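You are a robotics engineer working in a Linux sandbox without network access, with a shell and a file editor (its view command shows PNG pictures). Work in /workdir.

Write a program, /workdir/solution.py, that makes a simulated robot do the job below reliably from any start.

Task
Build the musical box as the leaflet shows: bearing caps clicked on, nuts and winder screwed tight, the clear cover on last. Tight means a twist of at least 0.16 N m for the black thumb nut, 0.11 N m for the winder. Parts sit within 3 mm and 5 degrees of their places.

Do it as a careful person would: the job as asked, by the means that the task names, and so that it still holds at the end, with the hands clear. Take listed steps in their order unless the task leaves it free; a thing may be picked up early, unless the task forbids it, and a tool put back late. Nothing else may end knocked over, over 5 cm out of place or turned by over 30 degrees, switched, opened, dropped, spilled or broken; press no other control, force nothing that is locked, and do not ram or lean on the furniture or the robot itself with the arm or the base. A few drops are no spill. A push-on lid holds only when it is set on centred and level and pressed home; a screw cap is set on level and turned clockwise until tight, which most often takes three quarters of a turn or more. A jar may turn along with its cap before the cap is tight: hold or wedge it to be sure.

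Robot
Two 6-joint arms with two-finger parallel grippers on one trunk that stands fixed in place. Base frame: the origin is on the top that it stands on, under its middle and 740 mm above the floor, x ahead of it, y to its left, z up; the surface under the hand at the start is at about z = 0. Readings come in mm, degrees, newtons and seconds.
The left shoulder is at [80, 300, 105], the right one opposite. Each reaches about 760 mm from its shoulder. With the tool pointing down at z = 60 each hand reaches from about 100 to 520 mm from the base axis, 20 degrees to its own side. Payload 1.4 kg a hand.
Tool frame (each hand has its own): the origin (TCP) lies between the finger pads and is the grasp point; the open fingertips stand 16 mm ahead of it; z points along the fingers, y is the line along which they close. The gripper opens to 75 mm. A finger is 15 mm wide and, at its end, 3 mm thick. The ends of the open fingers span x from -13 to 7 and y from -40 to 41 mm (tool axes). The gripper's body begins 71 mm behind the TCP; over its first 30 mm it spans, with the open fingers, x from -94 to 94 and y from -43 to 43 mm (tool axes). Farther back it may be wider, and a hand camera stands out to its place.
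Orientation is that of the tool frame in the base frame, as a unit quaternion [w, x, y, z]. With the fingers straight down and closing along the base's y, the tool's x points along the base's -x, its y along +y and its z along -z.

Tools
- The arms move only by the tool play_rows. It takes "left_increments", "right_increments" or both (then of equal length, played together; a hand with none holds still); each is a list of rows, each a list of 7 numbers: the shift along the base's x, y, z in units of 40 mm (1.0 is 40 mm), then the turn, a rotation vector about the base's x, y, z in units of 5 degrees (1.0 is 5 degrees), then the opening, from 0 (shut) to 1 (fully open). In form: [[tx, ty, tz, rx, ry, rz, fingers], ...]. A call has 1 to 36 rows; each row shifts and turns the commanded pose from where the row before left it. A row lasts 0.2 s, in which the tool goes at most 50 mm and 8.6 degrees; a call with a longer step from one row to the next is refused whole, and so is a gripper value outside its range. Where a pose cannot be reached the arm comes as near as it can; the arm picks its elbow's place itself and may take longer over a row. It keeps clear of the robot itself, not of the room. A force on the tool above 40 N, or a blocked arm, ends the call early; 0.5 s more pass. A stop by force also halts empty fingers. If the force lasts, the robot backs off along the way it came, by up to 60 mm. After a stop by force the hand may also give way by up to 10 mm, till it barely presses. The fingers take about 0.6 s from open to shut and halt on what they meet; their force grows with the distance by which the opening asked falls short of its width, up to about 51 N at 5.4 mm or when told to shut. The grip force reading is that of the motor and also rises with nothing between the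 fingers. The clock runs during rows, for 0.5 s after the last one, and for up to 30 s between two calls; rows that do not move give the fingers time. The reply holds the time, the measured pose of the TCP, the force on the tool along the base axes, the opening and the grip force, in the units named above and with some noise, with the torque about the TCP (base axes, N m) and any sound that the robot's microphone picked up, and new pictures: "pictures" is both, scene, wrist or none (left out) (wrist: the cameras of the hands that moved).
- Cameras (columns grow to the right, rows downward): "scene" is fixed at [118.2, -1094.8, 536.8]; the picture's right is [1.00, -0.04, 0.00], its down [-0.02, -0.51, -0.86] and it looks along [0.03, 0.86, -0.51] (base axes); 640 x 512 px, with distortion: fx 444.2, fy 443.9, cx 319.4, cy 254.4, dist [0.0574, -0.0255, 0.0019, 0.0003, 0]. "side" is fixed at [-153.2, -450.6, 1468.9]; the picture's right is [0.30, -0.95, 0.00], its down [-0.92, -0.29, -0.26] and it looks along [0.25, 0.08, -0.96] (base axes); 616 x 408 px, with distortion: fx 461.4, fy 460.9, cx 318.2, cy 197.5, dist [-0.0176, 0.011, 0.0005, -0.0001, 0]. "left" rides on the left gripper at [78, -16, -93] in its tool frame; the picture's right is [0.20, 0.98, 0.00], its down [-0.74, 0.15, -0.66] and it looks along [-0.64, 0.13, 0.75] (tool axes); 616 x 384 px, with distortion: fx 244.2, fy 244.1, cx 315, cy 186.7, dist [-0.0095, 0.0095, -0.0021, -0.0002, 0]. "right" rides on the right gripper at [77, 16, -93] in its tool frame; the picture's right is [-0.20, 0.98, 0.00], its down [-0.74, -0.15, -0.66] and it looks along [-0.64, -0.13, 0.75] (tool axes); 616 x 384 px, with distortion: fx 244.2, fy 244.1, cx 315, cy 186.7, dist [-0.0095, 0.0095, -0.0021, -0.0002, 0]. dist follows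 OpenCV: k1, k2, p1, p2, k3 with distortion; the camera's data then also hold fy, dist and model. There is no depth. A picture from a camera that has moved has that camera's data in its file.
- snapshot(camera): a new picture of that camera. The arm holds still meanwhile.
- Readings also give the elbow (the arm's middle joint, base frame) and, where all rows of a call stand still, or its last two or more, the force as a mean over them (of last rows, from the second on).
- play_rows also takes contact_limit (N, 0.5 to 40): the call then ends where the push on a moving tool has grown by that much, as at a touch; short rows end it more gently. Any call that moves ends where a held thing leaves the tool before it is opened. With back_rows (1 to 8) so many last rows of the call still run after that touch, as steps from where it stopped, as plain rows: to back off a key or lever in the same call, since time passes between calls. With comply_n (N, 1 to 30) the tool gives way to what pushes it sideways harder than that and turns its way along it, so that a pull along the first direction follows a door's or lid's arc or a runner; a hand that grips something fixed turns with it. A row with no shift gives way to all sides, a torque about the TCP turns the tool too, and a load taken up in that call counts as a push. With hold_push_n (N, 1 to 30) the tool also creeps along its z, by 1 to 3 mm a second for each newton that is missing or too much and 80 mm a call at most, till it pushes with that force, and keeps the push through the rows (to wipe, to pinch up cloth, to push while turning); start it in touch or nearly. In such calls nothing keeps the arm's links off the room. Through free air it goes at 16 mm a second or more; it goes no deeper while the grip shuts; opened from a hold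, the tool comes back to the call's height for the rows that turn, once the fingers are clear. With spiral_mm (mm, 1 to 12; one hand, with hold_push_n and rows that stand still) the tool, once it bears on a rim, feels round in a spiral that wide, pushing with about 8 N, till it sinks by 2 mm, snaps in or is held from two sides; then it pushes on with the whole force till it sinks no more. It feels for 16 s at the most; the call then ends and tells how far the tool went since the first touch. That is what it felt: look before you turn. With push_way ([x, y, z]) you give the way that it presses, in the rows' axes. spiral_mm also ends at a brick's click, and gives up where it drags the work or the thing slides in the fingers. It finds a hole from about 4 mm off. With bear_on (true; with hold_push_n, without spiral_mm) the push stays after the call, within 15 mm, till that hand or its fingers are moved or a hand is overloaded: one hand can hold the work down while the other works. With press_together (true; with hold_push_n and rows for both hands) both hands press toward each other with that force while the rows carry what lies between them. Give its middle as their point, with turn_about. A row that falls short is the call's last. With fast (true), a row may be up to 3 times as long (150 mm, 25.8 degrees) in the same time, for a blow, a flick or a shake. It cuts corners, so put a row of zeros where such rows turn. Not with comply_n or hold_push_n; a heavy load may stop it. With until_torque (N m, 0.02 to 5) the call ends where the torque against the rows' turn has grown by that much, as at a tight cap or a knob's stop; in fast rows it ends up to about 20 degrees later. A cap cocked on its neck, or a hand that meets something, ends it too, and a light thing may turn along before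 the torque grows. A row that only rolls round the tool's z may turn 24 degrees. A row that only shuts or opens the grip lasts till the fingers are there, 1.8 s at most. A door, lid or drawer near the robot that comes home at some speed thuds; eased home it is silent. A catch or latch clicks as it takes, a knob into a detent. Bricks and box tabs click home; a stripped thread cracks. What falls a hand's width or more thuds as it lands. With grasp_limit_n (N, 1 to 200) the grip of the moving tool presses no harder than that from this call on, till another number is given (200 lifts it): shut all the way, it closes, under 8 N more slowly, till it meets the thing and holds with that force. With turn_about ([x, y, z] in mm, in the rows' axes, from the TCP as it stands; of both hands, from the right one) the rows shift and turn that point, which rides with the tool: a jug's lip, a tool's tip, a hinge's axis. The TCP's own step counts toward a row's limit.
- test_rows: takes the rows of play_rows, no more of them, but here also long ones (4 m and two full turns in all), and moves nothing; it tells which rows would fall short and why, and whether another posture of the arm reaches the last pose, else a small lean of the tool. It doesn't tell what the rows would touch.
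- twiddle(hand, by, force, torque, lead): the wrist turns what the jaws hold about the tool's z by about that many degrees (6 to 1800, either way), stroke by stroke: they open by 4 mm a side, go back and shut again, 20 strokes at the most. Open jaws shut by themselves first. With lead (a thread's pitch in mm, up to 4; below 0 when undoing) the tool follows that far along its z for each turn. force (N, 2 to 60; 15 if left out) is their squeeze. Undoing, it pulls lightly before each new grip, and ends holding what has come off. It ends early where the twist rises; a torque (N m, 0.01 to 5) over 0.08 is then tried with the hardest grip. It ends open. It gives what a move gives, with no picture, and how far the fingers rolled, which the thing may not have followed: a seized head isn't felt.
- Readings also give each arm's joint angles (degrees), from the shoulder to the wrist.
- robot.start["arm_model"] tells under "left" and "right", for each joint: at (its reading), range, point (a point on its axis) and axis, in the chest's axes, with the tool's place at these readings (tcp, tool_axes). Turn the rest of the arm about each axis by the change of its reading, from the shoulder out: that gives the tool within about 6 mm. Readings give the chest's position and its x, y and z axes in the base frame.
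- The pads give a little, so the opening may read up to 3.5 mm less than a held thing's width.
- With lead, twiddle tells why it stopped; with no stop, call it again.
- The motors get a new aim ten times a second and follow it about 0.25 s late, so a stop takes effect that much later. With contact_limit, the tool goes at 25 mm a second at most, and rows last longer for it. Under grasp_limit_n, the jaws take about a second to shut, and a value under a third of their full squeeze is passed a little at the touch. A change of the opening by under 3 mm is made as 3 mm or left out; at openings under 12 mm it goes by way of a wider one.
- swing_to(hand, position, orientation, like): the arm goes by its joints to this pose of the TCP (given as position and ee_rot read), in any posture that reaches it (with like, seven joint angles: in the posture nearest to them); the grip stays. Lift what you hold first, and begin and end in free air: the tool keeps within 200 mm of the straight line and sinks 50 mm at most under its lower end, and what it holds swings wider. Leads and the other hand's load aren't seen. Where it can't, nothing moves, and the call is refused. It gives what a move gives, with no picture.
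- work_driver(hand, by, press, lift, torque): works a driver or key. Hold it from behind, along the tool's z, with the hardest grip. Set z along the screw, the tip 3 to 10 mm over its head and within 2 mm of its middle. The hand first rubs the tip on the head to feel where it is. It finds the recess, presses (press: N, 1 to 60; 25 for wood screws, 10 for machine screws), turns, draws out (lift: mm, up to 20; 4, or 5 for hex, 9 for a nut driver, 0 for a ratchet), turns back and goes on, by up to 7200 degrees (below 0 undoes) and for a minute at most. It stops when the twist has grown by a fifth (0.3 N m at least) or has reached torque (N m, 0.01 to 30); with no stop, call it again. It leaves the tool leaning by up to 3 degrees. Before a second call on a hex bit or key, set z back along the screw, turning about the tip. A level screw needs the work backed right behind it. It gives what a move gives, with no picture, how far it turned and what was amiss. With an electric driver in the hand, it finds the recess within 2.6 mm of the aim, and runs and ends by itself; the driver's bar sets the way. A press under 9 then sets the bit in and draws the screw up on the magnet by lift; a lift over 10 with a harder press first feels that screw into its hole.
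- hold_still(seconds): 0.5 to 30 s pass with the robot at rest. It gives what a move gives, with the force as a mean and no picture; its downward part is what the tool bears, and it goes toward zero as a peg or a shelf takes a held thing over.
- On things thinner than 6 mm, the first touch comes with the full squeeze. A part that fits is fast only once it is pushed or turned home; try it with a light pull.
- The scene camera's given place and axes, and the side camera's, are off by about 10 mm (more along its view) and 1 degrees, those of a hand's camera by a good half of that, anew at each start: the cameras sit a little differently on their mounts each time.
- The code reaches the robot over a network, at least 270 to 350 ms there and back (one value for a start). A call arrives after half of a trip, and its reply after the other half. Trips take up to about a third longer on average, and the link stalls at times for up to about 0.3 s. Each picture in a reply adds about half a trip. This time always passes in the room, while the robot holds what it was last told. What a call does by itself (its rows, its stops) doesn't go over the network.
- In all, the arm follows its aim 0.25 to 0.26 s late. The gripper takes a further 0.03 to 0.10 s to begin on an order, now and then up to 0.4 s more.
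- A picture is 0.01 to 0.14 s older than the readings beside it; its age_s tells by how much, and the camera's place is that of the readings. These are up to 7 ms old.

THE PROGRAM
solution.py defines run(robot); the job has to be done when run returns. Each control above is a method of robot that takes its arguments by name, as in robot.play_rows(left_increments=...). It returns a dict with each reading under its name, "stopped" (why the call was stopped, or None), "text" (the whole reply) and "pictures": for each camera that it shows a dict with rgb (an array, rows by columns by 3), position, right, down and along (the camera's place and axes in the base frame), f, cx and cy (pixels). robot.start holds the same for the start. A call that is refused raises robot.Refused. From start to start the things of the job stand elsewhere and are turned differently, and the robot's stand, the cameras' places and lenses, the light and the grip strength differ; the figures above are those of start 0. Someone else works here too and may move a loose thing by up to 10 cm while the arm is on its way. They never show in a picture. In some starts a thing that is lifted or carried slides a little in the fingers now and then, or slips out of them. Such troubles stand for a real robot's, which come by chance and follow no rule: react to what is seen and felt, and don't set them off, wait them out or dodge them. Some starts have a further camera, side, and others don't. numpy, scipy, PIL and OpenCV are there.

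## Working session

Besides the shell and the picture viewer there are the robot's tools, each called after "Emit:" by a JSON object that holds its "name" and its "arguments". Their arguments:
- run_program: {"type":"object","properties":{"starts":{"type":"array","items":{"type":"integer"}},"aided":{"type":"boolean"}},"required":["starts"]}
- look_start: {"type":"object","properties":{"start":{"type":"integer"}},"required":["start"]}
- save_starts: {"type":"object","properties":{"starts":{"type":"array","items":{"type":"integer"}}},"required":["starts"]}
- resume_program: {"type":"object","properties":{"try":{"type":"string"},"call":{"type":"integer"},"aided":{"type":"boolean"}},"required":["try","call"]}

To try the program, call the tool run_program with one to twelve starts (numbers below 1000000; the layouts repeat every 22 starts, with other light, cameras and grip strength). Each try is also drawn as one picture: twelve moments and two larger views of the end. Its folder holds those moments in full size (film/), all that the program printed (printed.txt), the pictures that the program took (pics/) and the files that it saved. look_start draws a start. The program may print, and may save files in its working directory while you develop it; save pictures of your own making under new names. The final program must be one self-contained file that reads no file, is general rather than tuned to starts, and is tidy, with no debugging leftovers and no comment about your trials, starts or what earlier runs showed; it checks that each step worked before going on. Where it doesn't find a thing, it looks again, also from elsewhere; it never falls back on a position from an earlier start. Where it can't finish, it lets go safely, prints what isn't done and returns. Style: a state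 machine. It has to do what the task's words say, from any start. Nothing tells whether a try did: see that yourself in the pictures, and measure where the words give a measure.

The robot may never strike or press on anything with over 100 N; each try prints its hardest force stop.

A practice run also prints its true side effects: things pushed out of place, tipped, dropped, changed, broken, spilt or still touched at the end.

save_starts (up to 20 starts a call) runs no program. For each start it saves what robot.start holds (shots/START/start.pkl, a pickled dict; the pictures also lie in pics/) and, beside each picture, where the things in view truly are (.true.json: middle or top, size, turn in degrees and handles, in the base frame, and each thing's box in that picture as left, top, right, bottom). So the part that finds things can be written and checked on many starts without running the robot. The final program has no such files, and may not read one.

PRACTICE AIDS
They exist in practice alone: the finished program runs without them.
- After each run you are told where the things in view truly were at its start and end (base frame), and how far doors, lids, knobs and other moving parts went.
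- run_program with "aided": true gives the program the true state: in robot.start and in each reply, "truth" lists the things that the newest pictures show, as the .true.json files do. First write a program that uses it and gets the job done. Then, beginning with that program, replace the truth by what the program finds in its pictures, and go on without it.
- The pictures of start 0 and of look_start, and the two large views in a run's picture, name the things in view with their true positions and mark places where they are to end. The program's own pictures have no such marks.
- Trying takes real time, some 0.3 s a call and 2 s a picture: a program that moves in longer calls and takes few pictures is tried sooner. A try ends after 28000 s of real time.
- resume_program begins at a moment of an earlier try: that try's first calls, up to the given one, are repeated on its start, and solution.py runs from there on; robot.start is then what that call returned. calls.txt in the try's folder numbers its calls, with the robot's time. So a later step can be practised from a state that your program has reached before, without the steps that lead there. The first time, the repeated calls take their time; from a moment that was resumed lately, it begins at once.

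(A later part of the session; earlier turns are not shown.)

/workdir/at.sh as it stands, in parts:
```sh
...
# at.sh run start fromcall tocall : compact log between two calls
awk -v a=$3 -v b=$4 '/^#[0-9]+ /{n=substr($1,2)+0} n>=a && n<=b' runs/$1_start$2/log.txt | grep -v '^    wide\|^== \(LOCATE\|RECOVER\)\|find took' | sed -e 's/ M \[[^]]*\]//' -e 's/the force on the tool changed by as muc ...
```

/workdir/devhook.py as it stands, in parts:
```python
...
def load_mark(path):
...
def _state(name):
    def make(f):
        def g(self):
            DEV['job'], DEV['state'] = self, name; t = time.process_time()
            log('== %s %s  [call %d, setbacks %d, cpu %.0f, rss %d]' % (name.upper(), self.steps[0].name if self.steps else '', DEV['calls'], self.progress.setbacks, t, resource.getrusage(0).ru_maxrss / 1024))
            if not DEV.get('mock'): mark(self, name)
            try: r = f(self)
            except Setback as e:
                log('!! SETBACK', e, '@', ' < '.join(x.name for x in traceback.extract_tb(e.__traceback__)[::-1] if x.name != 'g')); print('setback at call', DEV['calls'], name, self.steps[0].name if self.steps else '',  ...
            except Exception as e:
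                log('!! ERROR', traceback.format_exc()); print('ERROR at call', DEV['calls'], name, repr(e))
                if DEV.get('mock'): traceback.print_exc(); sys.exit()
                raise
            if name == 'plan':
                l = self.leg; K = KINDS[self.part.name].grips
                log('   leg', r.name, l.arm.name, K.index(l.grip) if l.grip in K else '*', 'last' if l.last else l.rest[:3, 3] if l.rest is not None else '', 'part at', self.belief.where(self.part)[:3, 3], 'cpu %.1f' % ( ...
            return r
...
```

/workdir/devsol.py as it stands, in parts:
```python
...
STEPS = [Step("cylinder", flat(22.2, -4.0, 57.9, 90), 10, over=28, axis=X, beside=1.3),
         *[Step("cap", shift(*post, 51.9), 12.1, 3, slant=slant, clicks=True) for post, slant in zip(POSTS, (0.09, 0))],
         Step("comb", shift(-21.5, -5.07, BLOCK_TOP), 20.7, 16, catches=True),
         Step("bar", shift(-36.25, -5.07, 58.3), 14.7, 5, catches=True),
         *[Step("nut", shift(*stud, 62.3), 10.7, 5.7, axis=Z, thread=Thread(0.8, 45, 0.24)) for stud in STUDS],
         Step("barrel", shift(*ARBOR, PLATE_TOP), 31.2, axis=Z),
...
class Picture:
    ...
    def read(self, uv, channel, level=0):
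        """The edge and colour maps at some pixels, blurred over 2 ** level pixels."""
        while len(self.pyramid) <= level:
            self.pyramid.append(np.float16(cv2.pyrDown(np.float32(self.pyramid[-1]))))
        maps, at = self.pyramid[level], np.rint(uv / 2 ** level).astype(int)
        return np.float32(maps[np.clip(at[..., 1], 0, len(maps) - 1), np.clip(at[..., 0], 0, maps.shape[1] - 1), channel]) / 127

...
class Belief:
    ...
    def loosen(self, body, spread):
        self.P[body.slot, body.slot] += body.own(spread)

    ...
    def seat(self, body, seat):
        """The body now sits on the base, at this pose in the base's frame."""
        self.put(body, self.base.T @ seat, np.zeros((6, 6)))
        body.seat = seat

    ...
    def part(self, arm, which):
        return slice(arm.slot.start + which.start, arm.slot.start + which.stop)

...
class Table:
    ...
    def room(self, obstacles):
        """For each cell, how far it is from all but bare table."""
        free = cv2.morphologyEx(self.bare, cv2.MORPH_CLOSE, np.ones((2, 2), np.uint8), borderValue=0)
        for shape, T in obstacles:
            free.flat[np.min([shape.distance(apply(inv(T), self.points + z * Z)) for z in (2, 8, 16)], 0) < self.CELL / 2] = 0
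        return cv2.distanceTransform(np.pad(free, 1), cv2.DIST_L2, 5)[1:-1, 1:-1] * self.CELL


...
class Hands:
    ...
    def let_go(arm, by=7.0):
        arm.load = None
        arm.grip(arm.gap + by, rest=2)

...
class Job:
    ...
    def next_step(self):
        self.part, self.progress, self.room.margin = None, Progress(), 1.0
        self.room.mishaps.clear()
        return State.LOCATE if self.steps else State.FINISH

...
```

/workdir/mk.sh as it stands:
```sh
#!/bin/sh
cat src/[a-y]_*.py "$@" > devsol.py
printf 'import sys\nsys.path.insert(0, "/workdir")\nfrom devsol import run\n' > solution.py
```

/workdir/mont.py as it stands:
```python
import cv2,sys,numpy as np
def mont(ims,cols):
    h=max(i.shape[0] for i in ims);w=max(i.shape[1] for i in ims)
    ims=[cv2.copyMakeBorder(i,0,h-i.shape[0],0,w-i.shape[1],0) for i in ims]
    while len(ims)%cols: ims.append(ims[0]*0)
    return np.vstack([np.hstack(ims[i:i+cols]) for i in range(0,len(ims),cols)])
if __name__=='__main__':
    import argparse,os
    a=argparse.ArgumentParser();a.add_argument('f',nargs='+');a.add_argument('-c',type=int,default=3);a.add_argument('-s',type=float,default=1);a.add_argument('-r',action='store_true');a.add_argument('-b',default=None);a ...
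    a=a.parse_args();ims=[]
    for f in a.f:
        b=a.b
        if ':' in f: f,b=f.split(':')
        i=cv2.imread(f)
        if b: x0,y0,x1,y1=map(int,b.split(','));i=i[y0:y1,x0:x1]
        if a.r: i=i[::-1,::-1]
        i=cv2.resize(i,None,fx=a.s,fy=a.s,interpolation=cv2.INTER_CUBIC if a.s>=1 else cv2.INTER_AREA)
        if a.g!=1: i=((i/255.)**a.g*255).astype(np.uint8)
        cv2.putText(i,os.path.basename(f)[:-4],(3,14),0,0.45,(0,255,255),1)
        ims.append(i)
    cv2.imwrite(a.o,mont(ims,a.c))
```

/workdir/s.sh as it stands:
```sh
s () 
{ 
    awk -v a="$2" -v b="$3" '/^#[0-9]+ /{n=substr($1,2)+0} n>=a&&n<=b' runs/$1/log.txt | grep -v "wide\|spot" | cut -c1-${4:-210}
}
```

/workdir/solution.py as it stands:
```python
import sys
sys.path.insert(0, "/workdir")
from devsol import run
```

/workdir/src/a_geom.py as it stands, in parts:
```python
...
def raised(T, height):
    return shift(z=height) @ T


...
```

```bash
cd /workdir && . ./s.sh && s 030_start43 343 400 150 | grep -v "meas\|^#" | sed 's/, cpu.*//' | head -50; ls runs/030_start43/marks | sed -n '/^03[4-9]/p' | head -30 | tr '\n' ' '; sed -n '/def load_mark/,/^def /p;/def run/,$p' devhook.py
```

```text
== LOCATE comb  [call 343, setbacks 1
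== SEARCH comb  [call 343, setbacks 1
    SEEK True 16 guesses 6 s
        0.33 False [119.67  77.34  15.48] up [-0.45  0.02  0.89]
        0.33 False [119.64  77.34  15.48] up [-0.45  0.02  0.89]
        0.31 False [119.38  77.16  16.82] up [ 0.52  0.   -0.85]
        0.25 False [120.22  78.05  15.05] up [-0.31  0.01 -0.95]
== PLAN comb  [call 354, setbacks 1
   leg GRASP left * [ 268. -176.    0.] part at [121.33  77.28  12.95] cpu 1.2
== GRASP comb  [call 357, setbacks 1
!! SETBACK the arm fell short @ play < probe < take < grasp
== RECOVER comb  [call 367, setbacks 2
== LOCATE comb  [call 368, setbacks 2
== SEARCH comb  [call 368, setbacks 2
    SEEK True 16 guesses 6 s
        0.58 False [120.75  76.65  13.91] up [0.43 0.   0.9 ]
        0.37 False [120.64  76.32  14.47] up [-0.42 -0.01  0.91]
        0.25 False [121.74  76.57   5.86] up [0.13 0.01 0.99]
        0.25 False [121.94  76.52   5.34] up [0.09 0.   1.  ]
== PLAN comb  [call 379, setbacks 2
!! SETBACK no hand can pick it up @ plan
== RECOVER comb  [call 379, setbacks 3
== LOCATE comb  [call 380, setbacks 3
== SEARCH comb  [call 380, setbacks 3
    SEEK True 16 guesses 6 s
        0.59 False [120.39  76.73  14.22] up [0.43 0.   0.9 ]
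        0.58 False [120.55  76.8   14.25] up [0.43 0.   0.9 ]
        0.38 False [119.91  76.2   16.31] up [ 0.5  -0.01 -0.86]
        0.38 False [120.52  76.73  14.04] up [-0.42 -0.01  0.91]
== PLAN comb  [call 391, setbacks 3
!! SETBACK no hand can pick it up @ plan
== RECOVER comb  [call 391, setbacks 4
== LOCATE comb  [call 392, setbacks 4
== SEARCH comb  [call 392, setbacks 4
0341_recover.pkl 0343_locate.pkl 0343_search.pkl 0354_plan.pkl 0357_grasp.pkl 0367_recover.pkl 0368_locate.pkl 0368_search.pkl 0379_plan.pkl 0379_recover.pkl 0380_locate.pkl 0380_search.pkl 0391_plan.pkl 0391_recover.pkl 0392_locate.pkl 0392_search.pkl def load_mark(path):
    job = _U(open(path, 'rb')).load()
    for a in job.arms: a.came_by = getattr(a, "came_by", a.joints)
    if not hasattr(job, 'progress'):
        job.progress = Progress(); job.calibrated = True; job.hands.hindered = False; job.eyes.misses = 0
        for b in job.belief.bodies: b.last = None
        for b in [b for b in job.belief.bodies if b.seat is not None and b is not job.part]: job.belief.merge(b)
        job.room.trunk = job.room.fixtures[:3]; job.room.margin = 1.0
    return job
def _state(name):
def run(robot):
    cfg = json.load(open('/workdir/dev.json')); start = os.getcwd().split('start')[-1].split('_')[0]; rec = Recorder(robot)
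    DEV['faults'] = cfg.get('faults', {}).get(start, [])
    if cfg.get('resume') and robot.start['t'] > 0:
        path = cfg['resume'][start]; job = load_mark('/workdir/runs/' + path); name = os.path.basename(path)[:-4]; DEV['calls'] = int(name[:4])
        for a in job.arms: a.robot = rec; a.note(robot.start)
        exec(cfg.get('patch', ''), globals(), dict(job=job))
        return job.run(State[name[5:].upper()])
    os.makedirs('rec', exist_ok=True); pickle.dump(robot.start, open('rec/start.pkl', 'wb')); job = Job(rec)
    if cfg.get('script'): return exec(open('/workdir/' + cfg['script']).read(), {**globals(), 'job': job, 'robot': robot})
    if start in cfg.get('subsets', {}): job.steps = [STEPS[i] for i in cfg['subsets'][start]]
    job.run()
```

```bash
cd /workdir && python - <<'E'
s=open('devhook.py').read()
s=s.replace("        job.room.trunk = job.room.fixtures[:3]; job.room.margin = 1.0\n","        job.room.trunk = job.room.fixtures[:3]; job.room.margin = 1.0\n    job.progress.fumbles = getattr(job.progress, 'fumbles', 0)\n    job.steps = STEPS[len(STEPS) - len(job.steps):] if job.steps and job.steps[-1].name == 'cover' else [next(t for t in STEPS if (t.seat == u.seat).all()) for u in job.steps]\n")
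open('devhook.py','w').write(s)
E
./mk.sh devhook.py; echo '{"resume":{"43":"030_start43/marks/0379_plan.pkl"},"patch":"job.steps=job.steps[:1]"}' > dev.json
```

```text
(no output)
```

Emit:
{"name": "resume_program", "arguments": {"try": "030_start43", "call": 379}}

```text
start 43: the program ran to its end; ended at 726 s after 3 calls; force stops 2, the hardest at 48 N; side effects: none; picture: runs/031_start43/film.png
truly, at the start (base frame, mm): pinned cylinder middle [22.0, -117.0, 18.0], turned 161.0 degrees; steel comb middle [369.0, -171.0, 17.0], turned -118.0 degrees; copper clamp bar middle [423.0, -200.0, 16.0], turned -118.0 degrees; spring barrel middle [264.0, -316.0, 11.0], turned -108.0 degrees; governor wheel middle [200.0, -243.0, 9.0], turned 55.0 degrees; air brake middle [226.0, -190.0, 12.0], turned 159.0 degrees; clear cover middle [386.0, 83.0, 50.0], turned -92.0 degrees; bearing cap middle [349.0, -291.0, 5.0], turned -123.0 degrees; bearing cap middle [197.0, -318.0, 5.0], turned 36.0 degrees; black thumb nut middle [234.0, -100.0, 7.0], turned 109.0 degrees; black thumb nut middle [324.0, -351.0, 7.0], turned -48.0 degrees; winder middle [182.0, -107.0, 6.0], turned 170.0 degrees; key block middle [362.0, 388.0, 29.0], turned -90.0 degrees; comb rest middle [386.0, -181.0, 7.0], turned -118.0 degrees; key block middle [205.0, 388.0, 29.0], turned -90.0 degrees; musical box leaflet middle [569.0, -110.0, 133.0], turned -90.0 degrees
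truly, at the end (base frame, mm): pinned cylinder middle [247.0, 85.0, 58.0], turned -90.0 degrees; steel comb middle [131.0, 81.0, 14.0], turned -90.0 degrees; copper clamp bar middle [423.0, -200.0, 16.0], turned -118.0 degrees; spring barrel middle [264.0, -316.0, 11.0], turned -108.0 degrees; governor wheel middle [200.0, -243.0, 9.0], turned 55.0 degrees; air brake middle [226.0, -190.0, 12.0], turned 159.0 degrees; clear cover middle [386.0, 83.0, 50.0], turned -92.0 degrees; bearing cap middle [247.0, 151.0, 64.0], turned -90.0 degrees; bearing cap middle [247.0, 22.0, 64.0], turned -91.0 degrees; black thumb nut middle [234.0, -100.0, 7.0], turned 109.0 degrees; black thumb nut middle [324.0, -351.0, 7.0], turned -48.0 degrees; winder middle [182.0, -107.0, 6.0], turned 170.0 degrees; key block middle [205.0, 388.0, 29.0], turned -90.0 degrees; black piano key middle [182.0, 535.0, 15.0], turned -180.0 degrees; black piano key middle [224.0, 535.0, 15.0], turned -180.0 degrees; black piano key middle [140.0, 535.0, 15.0], turned -180.0 degrees
Not done: comb. Stopped at the comb: 'NoneType' object has no attribute 'arm'.
```

```bash
cd /workdir && grep -n "leg" devhook.py | head; cat > t1.py <<'E'
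exec(open('rp.py').read())
np.set_printoptions(precision=1,suppress=True,linewidth=200)
BY={0:-160,5:-160,7:-160,8:-160,19:-160,2:40,11:40,20:40,10:90,21:90,14:-60}
for run in sorted(glob.glob('runs/0[23]*_start*')):
    ms=sorted(glob.glob(run+'/marks/*next_step.pkl'))
    if len(ms)<3: continue
    s=int(run.split('start')[1]);L=s%22
    for m in (ms[0],ms[-1]):
        job=load_mark(m);B=job.belief
        print(run[5:],os.path.basename(m)[:4],'base err',B.base.T[:3,3]-(225 if L in(13,21) else 275,BY.get(L,140),0),'stand',*[B.x[a.slot][B.STAND][:3] for a in job.arms])
E
OMP_NUM_THREADS=1 python t1.py 2>&1 | tail -30
```

```text
172:                l = self.leg; K = KINDS[self.part.name].grips
173:                log('   leg', r.name, l.arm.name, K.index(l.grip) if l.grip in K else '*', 'last' if l.last else l.rest[:3, 3] if l.rest is not None else '', 'part at', self.belief.where(self.part)[:3, 3], 'cpu %.1f' % (time.process_time() - t))
021_start32 0023 base err [-5.5  0.6  0.2] stand [ 3.8 -3.5 -0.1] [-4.3  1.8  0.7]
021_start32 0408 base err [-4.9  0.3  0.5] stand [ 5.  -4.5 -1.5] [-3.6  2.  -1.1]
021_start34 0023 base err [-12.2  -1.9   0.1] stand [-2.4 -0.8 -0. ] [ 0.3 -1.4  1. ]
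021_start34 0121 base err [-13.2   0.1   0.1] stand [-2.   0.8 -3.1] [-0.9 -0.1  0.1]
028_start33 0045 base err [-0.3  3.9  0.1] stand [-4.2 -1.2  0.3] [-2.5  2.9  0.5]
028_start33 0593 base err [-7.1  0.7  0.4] stand [-7.1 -4.9 -0.7] [-9.2  2.5  0.2]
028_start35 0044 base err [-5.5  1.5  0.3] stand [-3.8 -4.  -0. ] [0.3 4.5 0.2]
028_start35 0620 base err [-9.9  3.9  0.6] stand [-6.3 -1.  -1.2] [-3.8  7.2 -1.1]
028_start37 0044 base err [4.3 2.1 0.2] stand [ 2.1 -0.9 -2.2] [-2.9 -0.3  0.2]
028_start37 0650 base err [4.5 2.9 0.4] stand [ 2.6 -1.9 -2.8] [-3.8 -0.7  0.7]
028_start38 0044 base err [-5.  -0.3  0.1] stand [-7.7 -2.3 -1.1] [6.7 1.  0.9]
028_start38 0664 base err [-5.2 -1.2  0.6] stand [-8.8 -2.7 -1.2] [ 5.3  0.4 -0.6]
030_start39 0045 base err [13.4 -5.4  0.2] stand [ 9.5 -2.2  0. ] [-8.6  2.2  2.2]
030_start39 0628 base err [16.3 -2.5  0.7] stand [12.2 -0.8 -0.6] [-7.   3.2  2.9]
030_start40 0044 base err [2.5 0.4 0.1] stand [-3.1 -2.6  0.6] [-2.   1.3  1.5]
030_start40 0442 base err [1.2 1.2 0.2] stand [-4.3 -0.7  0.2] [-2.4  2.9 -0.2]
030_start41 0044 base err [ 4.  -0.9  0.1] stand [-4.3 -3.1  2.9] [1.8 2.2 3.5]
030_start41 0472 base err [ 9.5 -2.4  0.4] stand [ 2.1 -5.5 -0.4] [ 7.4 -0.4  2.8]
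030_start42 0045 base err [-12.5   2.    0.1] stand [ 1.7 -3.4 -3. ] [-6.6  3.8 -0.3]
030_start42 0515 base err [-14.5   1.3   0.2] stand [-0.2 -2.9 -3.7] [-7.9  5.5 -0.2]
030_start43 0045 base err [-10.4  -2.    0.2] stand [-4.7 -2.5  0.1] [7.  0.4 2.6]
030_start43 0326 base err [-10.3  -3.9   0.2] stand [-5.7 -3.2 -2.3] [ 6.9 -0.6 -0.1]
```

```bash
cd /workdir && sed -n 168,174p devhook.py && python - <<'E'
s=open('devhook.py').read()
import re
s=s.replace("if name == 'plan':","if name == 'plan' and self.leg is not None:")
open('devhook.py','w').write(s)
E
sed -n 171p devhook.py; ./mk.sh devhook.py
```

```text
                log('!! ERROR', traceback.format_exc()); print('ERROR at call', DEV['calls'], name, repr(e))
                if DEV.get('mock'): traceback.print_exc(); sys.exit()
                raise
            if name == 'plan':
                l = self.leg; K = KINDS[self.part.name].grips
                log('   leg', r.name, l.arm.name, K.index(l.grip) if l.grip in K else '*', 'last' if l.last else l.rest[:3, 3] if l.rest is not None else '', 'part at', self.belief.where(self.part)[:3, 3], 'cpu %.1f' % (time.process_time() - t))
            return r
            if name == 'plan' and self.leg is not None:
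```

Emit:
{"name": "resume_program", "arguments": {"try": "030_start43", "call": 379}}

```text
start 43: the program ran to its end; ended at 955 s after 129 calls; force stops 0; side effects: none; picture: runs/032_start43/film.png
truly, at the start (base frame, mm): pinned cylinder middle [22.0, -117.0, 18.0], turned 161.0 degrees; steel comb middle [369.0, -171.0, 17.0], turned -118.0 degrees; copper clamp bar middle [423.0, -200.0, 16.0], turned -118.0 degrees; spring barrel middle [264.0, -316.0, 11.0], turned -108.0 degrees; governor wheel middle [200.0, -243.0, 9.0], turned 55.0 degrees; air brake middle [226.0, -190.0, 12.0], turned 159.0 degrees; clear cover middle [386.0, 83.0, 50.0], turned -92.0 degrees; bearing cap middle [349.0, -291.0, 5.0], turned -123.0 degrees; bearing cap middle [197.0, -318.0, 5.0], turned 36.0 degrees; black thumb nut middle [234.0, -100.0, 7.0], turned 109.0 degrees; black thumb nut middle [324.0, -351.0, 7.0], turned -48.0 degrees; winder middle [182.0, -107.0, 6.0], turned 170.0 degrees; key block middle [362.0, 388.0, 29.0], turned -90.0 degrees; comb rest middle [386.0, -181.0, 7.0], turned -118.0 degrees; key block middle [205.0, 388.0, 29.0], turned -90.0 degrees; musical box leaflet middle [569.0, -110.0, 133.0], turned -90.0 degrees
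truly, at the end (base frame, mm): pinned cylinder middle [247.0, 86.0, 58.0], turned -90.0 degrees; steel comb middle [204.0, 86.0, 56.0], turned -90.0 degrees; copper clamp bar middle [423.0, -200.0, 16.0], turned -118.0 degrees; spring barrel middle [264.0, -316.0, 11.0], turned -108.0 degrees; governor wheel middle [200.0, -243.0, 9.0], turned 55.0 degrees; air brake middle [226.0, -190.0, 12.0], turned 159.0 degrees; clear cover middle [386.0, 83.0, 50.0], turned -92.0 degrees; bearing cap middle [247.0, 151.0, 64.0], turned -90.0 degrees; bearing cap middle [247.0, 22.0, 64.0], turned -91.0 degrees; black thumb nut middle [234.0, -100.0, 7.0], turned 109.0 degrees; black thumb nut middle [324.0, -351.0, 7.0], turned -48.0 degrees; winder middle [182.0, -107.0, 6.0], turned 170.0 degrees; key block middle [205.0, 388.0, 29.0], turned -90.0 degrees; black piano key middle [182.0, 535.0, 15.0], turned -180.0 degrees; black piano key middle [140.0, 535.0, 15.0], turned -180.0 degrees; black piano key middle [224.0, 535.0, 15.0], turned -180.0 degrees
setback at call 379 slide comb no hand can pick it up
setback at call 400 slide comb no hand can pick it up
setback at call 424 slide comb no hand can pick it up
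The musical box is built.
```

```bash
cd /workdir && . ./s.sh && s 032_start43 379 500 170 | grep -v "meas\| test" | sed 's/stops so far.*//; s/, cpu.*//' | awk '!/^#/ || /conta|STOP|heard|hold_/' | head -70
```

```text
== LOCATE comb  [call 380, setbacks 3
== SEARCH comb  [call 380, setbacks 3
    SEEK True 16 guesses 5 s
        0.56 False [120.73  76.71  13.95] up [0.43 0.01 0.9 ]
        0.38 False [120.66  76.77  14.26] up [-0.42 -0.01  0.91]
        0.34 False [119.6   76.45  15.75] up [-0.34  0.01 -0.94]
        0.27 False [120.52  76.16  14.92] up [-0.29  0.   -0.96]
== PLAN comb  [call 391, setbacks 3
== SLIDE comb  [call 391, setbacks 3
#397 t755 l n5 [  0.2  -1.6 -17.1  -0.9  -0.5  -0.2] conta=15.0 -> p [122.2, 116.5, 35.4] F [-0.8, -0.3, 0.5] M [-0.02, -0.02, -0.02] gap 0.0 38.5  
#398 t757 l n8 [ -0.3   0.1 -18.6   0.   -0.    0.4] conta=5.0 -> p [122.5, 116.7, 23.5] F [-1.1, 0.9, 2.8] M [0.02, 0.02, 0.01] gap 0.0 38.3 STOP row 7 (left hand): the 
#399 t762 l n21 [ -9.7 -47.4   0.4  -0.1   0.3  -0. ] hold_=4.0 push_=[0, 0, -1] -> p [116.9, 77.3, 22.7] F [0.5, 2.5, 5.0] M [0.02, 0.04, -0.03] gap 0.0 39.0  stops so f
!! SETBACK no hand can pick it up @ slide
== RECOVER comb  [call 400, setbacks 4
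== LOCATE comb  [call 401, setbacks 4
== SEARCH comb  [call 401, setbacks 4
    SEEK True 16 guesses 6 s
        0.65 True [109.17  41.94   3.  ] up [0. 0. 1.]
        0.65 True [109.16  41.96   3.  ] up [0. 0. 1.]
        0.43 True [109.12  42.12   3.  ] up [ 0. -0.  1.]
        0.43 True [109.16  42.18   3.  ] up [ 0. -0.  1.]
== PLAN comb  [call 411, setbacks 4
== SLIDE comb  [call 411, setbacks 4
#420 t813 r n5 [ -0.8   1.3 -16.7   0.1  -0.3   0.2] conta=15.0 -> p [126.3, 111.4, 36.9] F [0.1, 0.2, 0.4] M [0.02, 0.02, -0.01] gap 0.0 38.8  
#421 t814 r n2 [-0.6 -1.2 -1.8 -0.1 -0.2  0.2] conta=15.0 -> p [125.9, 111.1, 34.8] F [0.2, -0.9, -0.3] M [-0.01, 0.01, 0.03] gap 0.0 39.1  
#422 t816 r n7 [ -0.3  -0.8 -17.7   0.2   0.4   0.1] conta=5.0 -> p [124.9, 110.6, 22.6] F [-0.4, -0.9, -0.8] M [-0.01, 0.02, -0.03] gap 0.0 38.5 STOP row 7 (right hand):
#423 t822 r n21 [ -9.  -47.2  -0.4  -0.    0.    0. ] hold_=4.0 push_=[0, 0, -1] -> p [121.2, 86.6, 20.9] F [1.2, 4.9, 5.1] M [0.07, -0.02, -0.01] gap 0.0 38.4  stops so 
!! SETBACK no hand can pick it up @ slide
== RECOVER comb  [call 424, setbacks 5
== LOCATE comb  [call 425, setbacks 5
== SEARCH comb  [call 425, setbacks 5
    SEEK True 14 guesses 5 s
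        0.66 True [100.19   8.43   3.  ] up [ 0. -0.  1.]
        0.66 True [100.17   8.45   3.  ] up [ 0. -0.  1.]
        0.42 False [100.29   8.83   5.97] up [ 0.1   0.01 -0.99]
        0.42 False [100.29   8.88   5.93] up [ 0.1   0.01 -0.99]
== PLAN comb  [call 435, setbacks 5
   leg GRASP right * [ 84. 120.   0.] part at [99.84  8.47  0.  ] cpu 2.0
== GRASP comb  [call 452, setbacks 5
#457 t865 r n6 [ -0.1   0.2 -19.2   0.   -0.9   0.1] conta=5.0 pictu=wrist -> p [99.6, -18.5, 21.1] F [0.2, -1.0, 0.9] M [0.0, 0.01, -0.02] gap 61.0 0.0 STOP row 6 (right
    feel [ 63.86 -24.39  -1.16] 0
#458 t867 r n2 [-0.1  1.7  1.8  0.3 -0.6 -0.2] conta=5.0 -> p [99.3, -16.1, 22.9] F [-0.4, -0.2, 0.4] M [-0.01, 0.02, -0.03] gap 61.0 0.0  
== PLAN comb  [call 460, setbacks 5
   leg SET_DOWN right * [ 84. 120.   0.] part at [98.83  6.66 28.62] cpu 0.5
== SET_DOWN comb  [call 462, setbacks 5
#469 t880 r n7 [  0.1   0.9 -11.6   0.    0.2   0.2] conta=4.0 -> p [100.6, 97.5, 23.9] F [-0.1, -1.0, 0.0] M [0.04, -0.04, 0.02] gap 53.5 50.1 STOP row 5 (right hand): t
== PLAN comb  [call 471, setbacks 5
   leg GRASP left 4 last part at [ 83.3  120.57   0.09] cpu 0.1
== GRASP comb  [call 472, setbacks 5
#482 t904 l n6 [ -0.9  -0.1 -16.9  -0.1   0.1   0. ] conta=5.0 pictu=wrist -> p [83.0, 101.0, 19.2] F [0.7, 0.6, -0.3] M [0.0, 0.03, 0.02] gap 68.0 0.1 STOP row 5 (left h
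    feel [ 52.   104.28   0.24] 0
#483 t906 l n2 [-0.7  0.2 -0.3 -0.2 -0.1  0.2] conta=5.0 -> p [82.7, 101.2, 19.3] F [1.6, 0.2, 1.4] M [-0.02, 0.09, -0.01] gap 68.0 0.1 STOP row 2 (left hand): the force 
== PLAN comb  [call 485, setbacks 5
   leg INSERT left * last part at [ 84.48 119.56  28.7 ] cpu 0.0
== INSERT comb  [call 485, setbacks 5
      off [ 0.37 -0.44 36.4 ] tilt 0.5
#490 t916 l n2 [-1.4  1.  -2.1 -0.2  0.6  0.1] conta=15.0 -> p [196.0, 65.0, 107.2] F [0.9, -0.3, -1.0] M [-0.01, -0.02, -0.02] gap 53.5 50.2  
      off [-0.06  0.29 34.57] tilt 0.2
#491 t917 l n3 [-0.1 -0.4 -8.8 -0.  -0.2 -0.1] conta=8.0 pictu=wrist -> p [196.5, 63.9, 99.3] F [-0.3, -0.2, -0.9] M [0.01, -0.01, 0.02] gap 53.5 50.1  
      off [ 0.46 -0.82 26.56] tilt 0.3
#492 t919 l n2 [-0.   1.1 -2.7  0.2 -0.4  0.1] conta=15.0 -> p [196.2, 65.6, 95.9] F [-0.1, -1.0, -2.0] M [-0.02, -0.03, 0.03] gap 53.5 49.8  
      off [-0.35  0.65 23.01] tilt 0.2
#493 t920 l n2 [ 0.3 -0.6  0.7 -0.1 -0.2  0.2] conta=15.0 -> p [196.5, 65.8, 95.9] F [-0.2, -0.4, -0.8] M [0.04, 0.02, 0.0] gap 53.5 50.1  
      off [-0.03  0.86 23.02] tilt 0.2
#494 t922 l n2 [-0.  -0.8  0.7 -0.1 -0.1  0. ] conta=15.0 -> p [196.9, 63.5, 97.4] F [0.0, 1.5, -2.8] M [0.0, 0.0, 0.0] gap 53.5 49.9  
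      off [ 0.51 -1.47 24.35] tilt 0.3
#495 t924 l n6 [-0.5  1.4 -8.8  0.2  0.2 -0.1] conta=6.0 -> p [196.6, 65.6, 88.2] F [0.7, -1.6, -1.7] M [0.01, -0.04, 0.02] gap 53.5 50.1  
      off [ 0.19  0.67 15.17] tilt 0.3
#496 t925 l n2 [-0.  -0.  -2.2  0.   0.  -0. ] conta=6.0 -> p [196.5, 65.4, 86.7] F [-0.8, -0.8, -2.0] M [0.04, -0.02, -0.02] gap 53.5 49.8  
      off [ 0.1   0.45 13.62] tilt 0.4
```

```bash
cd /workdir && ls runs/030_start40/marks | grep "^047" ; python - <<'E'
import json
json.dump({"resume":{"40":"030_start40/marks/0476_recover.pkl"},"patch":"job.steps=job.steps[:1]\nb=job.belief;a=job.part.holder\nb.seat(job.part,raised(inv(b.base.T)@job.leg.rest,0.6));job.hands.let_go(a,14);b.loosen(b.base,ON_TABLE)"},open('dev.json','w'))
E
```

```text
0476_recover.pkl
0477_insert.pkl
0477_plan.pkl
```

Emit:
{"name": "resume_program", "arguments": {"try": "030_start40", "call": 476}}

```text
start 40: the program ran to its end; ended at 1247 s after 46 calls; force stops 0; side effects: none; picture: runs/033_start40/film.png
truly, at the start (base frame, mm): pinned cylinder middle [104.0, 11.0, 20.0], turned -82.0 degrees; steel comb middle [405.0, -125.0, 17.0], turned -67.0 degrees; copper clamp bar middle [461.0, -101.0, 16.0], turned -67.0 degrees; spring barrel middle [251.0, -94.0, 11.0], turned 41.0 degrees; governor wheel middle [135.0, -119.0, 9.0], turned 167.0 degrees; air brake middle [382.0, -261.0, 12.0], turned 106.0 degrees; clear cover middle [443.0, 163.0, 50.0], turned -92.0 degrees; bearing cap middle [323.0, -27.0, 5.0], turned 43.0 degrees; bearing cap middle [314.0, -243.0, 5.0], turned -136.0 degrees; black thumb nut middle [222.0, -207.0, 7.0], turned -178.0 degrees; black thumb nut middle [292.0, -156.0, 7.0], turned -139.0 degrees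; winder middle [420.0, 0.0, 6.0], turned -17.0 degrees; key block middle [412.0, 438.0, 29.0], turned -90.0 degrees; comb rest middle [423.0, -117.0, 7.0], turned -67.0 degrees; key block middle [255.0, 438.0, 29.0], turned -90.0 degrees; musical box base middle [275.0, 140.0, 37.0], turned -90.0 degrees
truly, at the end (base frame, mm): pinned cylinder middle [292.0, 135.0, 58.0], turned -88.0 degrees; steel comb middle [249.0, 133.0, 56.0], turned -88.0 degrees; copper clamp bar middle [233.0, 132.0, 61.0], turned 92.0 degrees; spring barrel middle [242.0, 227.0, 45.0], turned 87.0 degrees; governor wheel middle [135.0, -119.0, 9.0], turned 167.0 degrees; air brake middle [382.0, -261.0, 12.0], turned 106.0 degrees; clear cover middle [443.0, 163.0, 50.0], turned -92.0 degrees; bearing cap middle [289.0, 200.0, 64.0], turned -89.0 degrees; bearing cap middle [293.0, 71.0, 64.0], turned -90.0 degrees; black thumb nut middle [234.0, 100.0, 69.0], turned 60.0 degrees; black thumb nut middle [232.0, 164.0, 69.0], turned -123.0 degrees; winder middle [242.0, 227.0, 71.0], turned -43.0 degrees; key block middle [255.0, 438.0, 29.0], turned -90.0 degrees; black piano key middle [190.0, 585.0, 15.0], turned -180.0 degrees; black piano key middle [232.0, 585.0, 15.0], turned -180.0 degrees; black piano key middle [274.0, 585.0, 15.0], turned -180.0 degrees
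The musical box is built.
```

```bash
cd /workdir && . ./s.sh && s 033_start40 476 520 170 | grep -v " test" | sed 's/stops so far.*//; s/, cpu.*//' | head -70
```

```text
#477 t1117 l n2 [0. 0. 0. 0. 0. 0.]  -> p [238.6, 219.8, 79.5] F [0.6, -0.4, 3.0] M [-0.12, -0.01, -0.03] gap 44.7 0.1  
== RECOVER winder  [call 477, setbacks 1
#478 t1119 l n5 [ 0.3  0.3 30.  -0.   0.   0. ]  -> p [238.6, 216.3, 105.6] F [-0.5, 0.3, -0.8] M [-0.01, -0.02, -0.03] gap 44.9 0.1  
== VERIFY winder  [call 478, setbacks 1
#479 t1120 l n1 [0. 0. 0. 0. 0. 0.] pictu=wrist -> p [238.7, 216.3, 105.6] F [-0.5, 0.1, 0.1] M [0.0, -0.01, 0.02] gap 44.9 0.1  
    meas base sup 0.62 share 0.45 surp 1.5 [] [-4.47 -1.72  0.15  0.09  0.23  2.23]
    insp [ 0.17 -0.11  2.66 -0.32 -0.43  0.19] [(0.58, np.float64(0.91), 0.77)]
#483 t1127 l n18 [  5.2  15.2  22.4 -58.4  -6.7 111.4] pictu=wrist -> p [242.8, 232.4, 129.1] F [-0.1, -0.6, 0.2] M [0.0, -0.04, -0.02] gap 44.9 0.0  
    meas base sup 0.61 share 0.57 surp 1.6 [] [ 0.02 -0.87 -0.41  0.06 -0.06  0.25]
    insp [-0.2  -0.35  3.37 -0.91  0.42 -0.03] [(0.56, np.float64(0.93), 0.74), (0.59, np.float64(0.83), 0.69)]
#485 t1131 l n10 [ 9.8  6.4 -1.   0.9 10.3 69.6] pictu=wrist -> p [252.2, 237.4, 128.3] F [0.1, -0.4, -0.1] M [-0.04, -0.01, 0.0] gap 44.9 0.1  
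    meas base sup 0.65 share 0.23 surp 2.9 [] [ 0.83  0.96 -0.01 -0.31 -0.18  0.26]
    insp [-0.14 -0.36  2.91 -1.26 -0.1  -0.27] [(0.57, np.float64(0.91), 0.74), (0.59, np.float64(0.83), 0.7), (0.61, np.float64(0.86), 0.76)]
#488 t1138 l n20 [ -12.9    3.4   -2.1  -39.8  -33.3 -122.2] pictu=wrist -> p [240.0, 243.0, 126.4] F [0.4, 1.5, 0.5] M [0.0, 0.01, 0.03] gap 44.9 0.0  
    meas base sup 0.57 share 0.53 surp 1.8 [] [-0.85 -1.12  0.02 -0.26  0.06 -0.24]
    insp [-0.23 -0.35  2.87 -0.98  0.08 -0.02] [(0.57, np.float64(0.92), 0.74), (0.6, np.float64(0.83), 0.7), (0.6, np.float64(0.86), 0.77), (0.62, np.float64(0.84), 0.43
    JUDGE SCREW [ 0.22 -0.22  3.32] misfit [0.31 3.32 0.9 ]
== SCREW winder  [call 488, setbacks 1
#493 t1146 l n19 [  5.7 -11.5  -9.5  27.7  40.8 113.7] pictu=wrist -> p [244.8, 229.9, 117.2] F [-0.8, 0.8, -1.1] M [0.01, -0.03, 0.0] gap 44.9 0.0  
    meas base sup 0.65 share 0.33 surp 1.6 [] [-0.53 -0.44  0.3  -0.2   0.03  0.18]
#494 t1148 l n5 [ -0.    1.4 -17.2  -0.4   0.2   0.3] conta=8.0 pictu=wrist -> p [246.1, 231.7, 99.2] F [-0.3, -0.6, 0.8] M [0.02, -0.01, 0.01] gap 44.9 0.1  
    meas base sup 0.63 share 0.32 surp 0.8 [] [ 0.09 -0.1   0.23 -0.06 -0.06  0.05]
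#495 t1150 l n2 [-1.3 -0.4 -0.1 -0.  -0.2  0.3] conta=15.0 -> p [244.6, 232.1, 98.3] F [-0.2, 0.6, 0.2] M [0.0, 0.02, 0.02] gap 44.9 0.0  
#496 t1151 l n2 [ 0.2 -0.8  0.8  0.1  0.1 -0.2] conta=15.0 -> p [244.9, 231.4, 99.5] F [0.5, -0.6, -0.1] M [0.01, 0.02, 0.01] gap 44.9 0.1  
#497 t1152 l n4 [ -0.2  -0.2 -12.4   0.1   0.2  -0.2] conta=5.0 -> p [244.0, 230.2, 87.8] F [0.5, 0.4, -0.2] M [0.01, 0.01, -0.04] gap 44.9 0.1  
#498 t1154 l n1 [0. 0. 0. 0. 0. 0.]  -> p [244.4, 230.1, 87.9] F [-0.7, 0.8, -0.3] M [0.0, 0.0, -0.03] gap 30.8 53.1  
#499 t1163 l n27 [  -0.7    5.    -0.9   -3.     3.6 -184.8] until=0.08 -> p [243.8, 235.2, 87.3] F [0.0, 0.6, 0.8] M [0.0, 0.0, -0.03] gap 45.8 0.2  
#500 t1167 l n12 [  1.3  -3.9  -0.2   2.7  -3.7 179.7] fast=True -> p [245.8, 231.3, 86.2] F [-1.0, -0.2, -0.3] M [0.04, -0.03, -0.03] gap 30.8 53.1  
#501 t1176 l n26 [  -1.6    3.8   -0.3   -2.8    3.7 -179.8] until=0.08 -> p [242.9, 235.1, 86.8] F [-0.2, -1.1, 0.0] M [-0.01, 0.04, -0.01] gap 45.8 0.0  
#502 t1180 l n12 [  1.7  -3.8  -0.2   2.8  -3.7 179.9] fast=True -> p [245.7, 231.2, 86.1] F [-1.3, 0.3, -0.4] M [-0.12, -0.13, -0.02] gap 30.8 53.4  
#503 t1188 l n26 [  -1.7    3.8   -0.3   -2.8    3.7 -179.9] until=0.08 -> p [242.5, 234.9, 86.3] F [0.3, 0.0, 0.1] M [-0.02, 0.02, 0.0] gap 45.8 0.0  
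#504 t1191 l n12 [  1.7  -3.8  -0.2   2.8  -3.7 179.8] fast=True -> p [245.4, 231.7, 86.5] F [2.2, 0.8, 1.7] M [0.14, 0.19, 0.01] gap 30.8 52.9  
#505 t1198 l n26 [  -1.7    3.8   -0.3   -2.8    3.7 -179.8] until=0.08 -> p [243.0, 235.6, 85.4] F [0.2, -0.3, 0.1] M [-0.03, 0.03, 0.04] gap 45.8 0.0  
#506 t1202 l n12 [  1.7  -3.8  -0.2   2.9  -3.7 179.9] fast=True -> p [245.6, 230.9, 86.1] F [-1.3, 0.6, 0.4] M [-0.14, -0.18, 0.0] gap 30.8 53.1  
#507 t1210 l n26 [  -1.7    3.8   -0.3   -2.8    3.7 -179.9] until=0.08 -> p [242.9, 234.2, 86.3] F [1.3, 0.2, -0.3] M [0.0, 0.01, -0.02] gap 45.8 0.2  
#508 t1213 l n12 [  1.7  -3.8  -0.2   2.9  -3.7 179.9] fast=True -> p [245.8, 231.3, 85.7] F [0.5, -0.1, 0.1] M [-0.02, 0.02, -0.04] gap 30.8 52.9  
#509 t1222 l n26 [  -1.7    3.8   -0.3   -2.8    3.7 -179.9] until=0.08 -> p [242.2, 232.7, 86.6] F [0.2, -0.8, 0.8] M [0.04, 0.23, -0.11] gap 30.7 53.1 STOP row 22 (left
#510 t1223 l n1 [0. 0. 0. 0. 0. 0.]  -> p [242.2, 232.6, 86.6] F [-0.2, 0.3, 0.8] M [0.0, -0.01, -0.04] gap 45.8 0.1  
#511 t1227 l n12 [  2.8  -0.8  -2.9   3.4  -3.7 179.9] fast=True -> p [245.3, 232.4, 83.0] F [0.5, -0.1, 0.7] M [0.08, 0.15, -0.01] gap 30.9 52.8  
#512 t1230 l n35 [ -1.   -1.    1.2  -1.7   1.4 -80. ] until=0.17 -> p [245.4, 231.3, 83.1] F [0.9, -1.4, 0.6] M [0.1, 0.17, -0.12] gap 30.9 53.2 STOP row 5 (left hand): 
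#513 t1231 l n1 [0. 0. 0. 0. 0. 0.]  -> p [245.5, 231.4, 83.1] F [0.6, -0.2, -0.4] M [0.03, 0.01, 0.04] gap 46.0 0.1  
#514 t1233 l n4 [-0.5  0.1  0.8  0.1 -0.2 -0. ] fast=True -> p [245.5, 231.4, 83.5] F [-0.7, 0.5, 0.6] M [-0.06, 0.05, 0.03] gap 30.8 53.5  
#515 t1234 l n35 [ -1.2  -0.7   1.1  -1.6   1.4 -80. ] until=0.17 -> p [245.5, 231.2, 83.6] F [-1.2, -0.3, 0.4] M [-0.2, -0.12, -0.11] gap 30.8 53.0 STOP row 3 (left hand
#516 t1235 l n1 [0. 0. 0. 0. 0. 0.]  -> p [245.5, 231.1, 83.5] F [0.3, -0.6, -0.6] M [0.0, 0.03, 0.0] gap 45.8 0.0  
#517 t1237 l n3 [ 0.2  0.2 30.  -0.   0.   0. ] pictu=wrist -> p [244.6, 232.0, 113.2] F [-0.3, 0.2, -0.1] M [-0.03, 0.01, -0.02] gap 45.8 0.0  
== VERIFY winder  [call 517, setbacks 1
    meas base sup 0.61 share 0.31 surp 1.5 [] [-0.47  0.01 -0.32 -0.11  0.12  0.17]
    insp [-0.31  0.28 -3.62 -0.36  0.89  0.43] [(0.53, np.float64(0.8), 0.72)]
#520 t1242 l n15 [  4.9  -7.2  14.3   4.  -19.4 -95.1] pictu=wrist -> p [250.3, 223.8, 127.9] F [0.1, -0.2, 0.3] M [-0.04, 0.06, -0.01] gap 45.8 0.0  
    meas base sup 0.62 share 0.54 surp 2.5 [] [-1.15 -0.51 -0.24  0.25  0.08 -0.23]
    insp [ 0.38 -0.27  0.53  0.6  -0.68 -0.26] [(0.56, np.float64(0.85), 0.77), (0.71, np.float64(0.94), 0.77)]
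    JUDGE NEXT_STEP [ 0.08 -0.46  0.86] misfit [0.46 0.86 0.91]
== NEXT_STEP   [call 520, setbacks 1
== FINISH   [call 520, setbacks 0
```

```bash
cd /workdir && for r in runs/028_* runs/029_* runs/030_* runs/03[123]_*; do echo $r $(stat -c %y $r/solution.py | cut -c12-19) $(ls -tr $r/rec 2>/dev/null | head -1 | xargs -I{} stat -c %y $r/rec/{} | cut -c12-19) $(stat -c %y $r/log.txt 2>/dev/null| cut -c12-19) $(stat -c %y $r/film.png | cut -c12-19); done; df -h /workdir | tail -1; du -sh runs; uptime
```

```text
runs/028_start33 22:55:35 22:55:37 23:56:34 00:00:00
runs/028_start35 22:55:36 22:55:38 23:54:08 00:00:00
runs/028_start37 22:55:35 22:55:38 23:55:08 00:00:00
runs/028_start38 22:55:40 22:55:41 23:57:49 00:00:00
runs/029_start36 00:04:57 00:00:00
runs/030_start39 00:38:36 00:38:37 01:28:23 00:00:00
runs/030_start40 00:38:34 00:38:36 01:35:33 00:00:00
runs/030_start41 00:38:35 00:38:36 01:17:25 00:00:00
runs/030_start42 00:38:36 00:38:37 01:19:01 00:00:00
runs/030_start43 00:38:56 00:38:58 01:10:07 00:00:00
runs/031_start43 01:46:58 02:03:36 02:03:54 00:00:00
runs/032_start43 02:05:06 02:05:16 02:11:04 00:00:00
runs/033_start40 02:12:26 02:41:51 02:45:15 00:00:00
/dev/vda        252G  9.3G   72G  12% /
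7.3G	runs
 02:46:28 up 17:07,  0 users,  load average: 0.15, 0.11, 0.09
```

```bash
cd /workdir && echo '{}' > dev.json && tail -12 mock.py; ls shots | tr '\n' ' '; (OMP_NUM_THREADS=1 timeout 560 python mock.py 21 13 1 14 12 > /tmp/m1.txt 2>&1 &) ; OMP_NUM_THREADS=1 timeout 560 python mock.py 3 10 19 4 20 > /tmp/m2.txt 2>&1; sleep 5; cut -c1-600 /tmp/m1.txt /tmp/m2.txt
```

```text
    for sh,T in job.room.obstacles(): TB.bare.flat[sh.distance(apply(inv(T),p+4*Z))<8]=0
    for a in job.arms[::-1]: job.sweep(a)
    return State.CALIBRATE
Job.survey=survey;Eyes.look=lambda *a:None
for n in('see_base','see_load','see_lying','see_around','watch','find'): setattr(Eyes,n,lambda *a:True)
Eyes.inspect=lambda e,p,b,v:DEV['job'].step.seat
Belief.feel=lambda *a:None
import hashlib
for s in map(int,sys.argv[1:]):
    _T=true_parts;os.chdir('/workdir');tp_=_tp(s);_tp0=_tp;_tp=lambda s,v=tp_:v
    os.makedirs(f'/tmp/mock_start{s}',exist_ok=True);os.chdir(f'/tmp/mock_start{s}');os.system('rm -rf log.txt fit rec');DEV['calls']=0
    t=time.time();m=Mock(s);run(m);print(s,'calls',DEV['calls'],'t %.0f'%DEV['last']['t'],'cpu %.0f'%(time.time()-t),'tight',m.worst,'tests',getattr(m,'tests',0),flush=True);_tp=_tp0
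0 1 10 11 12 13 14 15 16 17 18 19 2 20 21 22 23 24 25 26 27 28 29 3 30 31 32 33 34 35 36 37 38 39 4 5 6 7 8 9 The musical box is built.
21 calls 448 t 749 cpu 53 tight {192: -3, 212: -2, 221: -2, 317: -9, 406: -4, 423: -6} tests 154
The musical box is built.
13 calls 535 t 874 cpu 57 tight {219: -3, 256: -2, 263: -2, 390: -9, 491: -4, 511: -6} tests 184
The musical box is built.
1 calls 517 t 836 cpu 54 tight {222: -3, 260: -2, 268: -2, 396: -9, 476: -4, 493: -6} tests 171
The musical box is built.
14 calls 468 t 755 cpu 61 tight {229: -3, 246: -2, 253: -2, 345: -9, 429: -4, 446: -6} tests 164
The musical box is built.
3 calls 486 t 828 cpu 51 tight {213: -3, 252: -2, 260: -2, 377: -9, 447: -4, 463: -6} tests 146
The musical box is built.
10 calls 451 t 765 cpu 45 tight {175: -3, 195: -2, 204: -2, 323: -9, 412: -4, 428: -6} tests 156
The musical box is built.
19 calls 401 t 706 cpu 49 tight {164: -3, 181: -2, 188: -2, 283: -9, 362: -4, 379: -6} tests 127
The musical box is built.
4 calls 471 t 819 cpu 50 tight {175: -3, 210: -2, 218: -2, 337: -9, 431: -4, 447: -6} tests 146
The musical box is built.
20 calls 420 t 763 cpu 50 tight {191: -3, 210: -2, 219: -2, 312: -9, 381: -4, 398: -6} tests 127
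```

```bash
cd /workdir && sleep 45; tail -2 /tmp/m1.txt | cut -c1-200; for s in 21 12; do awk '/^== NEXT_STEP/{printf "\n%s:",$3} /^   leg/{printf " %s%s%s",substr($2,1,1),substr($3,1,1),$4} /^!!/{printf " !"}' /tmp/mock_start$s/log.txt | tr '\n' '|'; echo; done; pgrep -fa mock; echo '{}' > dev.json; ./mk.sh devhook.py
```

```text
The musical box is built.
12 calls 492 t 817 cpu 62 tight {193: -3, 233: -2, 241: -2, 365: -9, 452: -4, 469: -6} tests 167
|cylinder: Gl5 Il*|cap: Gr15 Sr* Gl1 Il*|cap: Gr10 Sr* Gr15 Sr* Gl0 Il*|comb: Gr1 Ir*|bar: Gr1 Ir*|nut: Gl0 Il*|nut: Gr1 Ir*|barrel: Gr5 Ir*|winder: Gr* Hl0 Il*|brake: Gr1 Ir*|wheel: Gr0 Ir*|cover: Gl38 Il*|[call:
|cylinder: Gl5 Il*|cap: Gl7 Sl* Gl0 Il*|cap: Gl4 Sl* Gl15 Sl* Gl0 Il*|comb: Gr0 Sr* Gl4 Il*|bar: Gr2 Sr* Gl4 Il*|nut: Gr0 Sr* Gl0 Il*|nut: Gr5 Ir*|barrel: Gl0 Il*|winder: Gr* Hl0 Il*|brake: Gr1 Ir*|wheel: Gr5 Ir*|cover: Gl42 Il*|[call:
```

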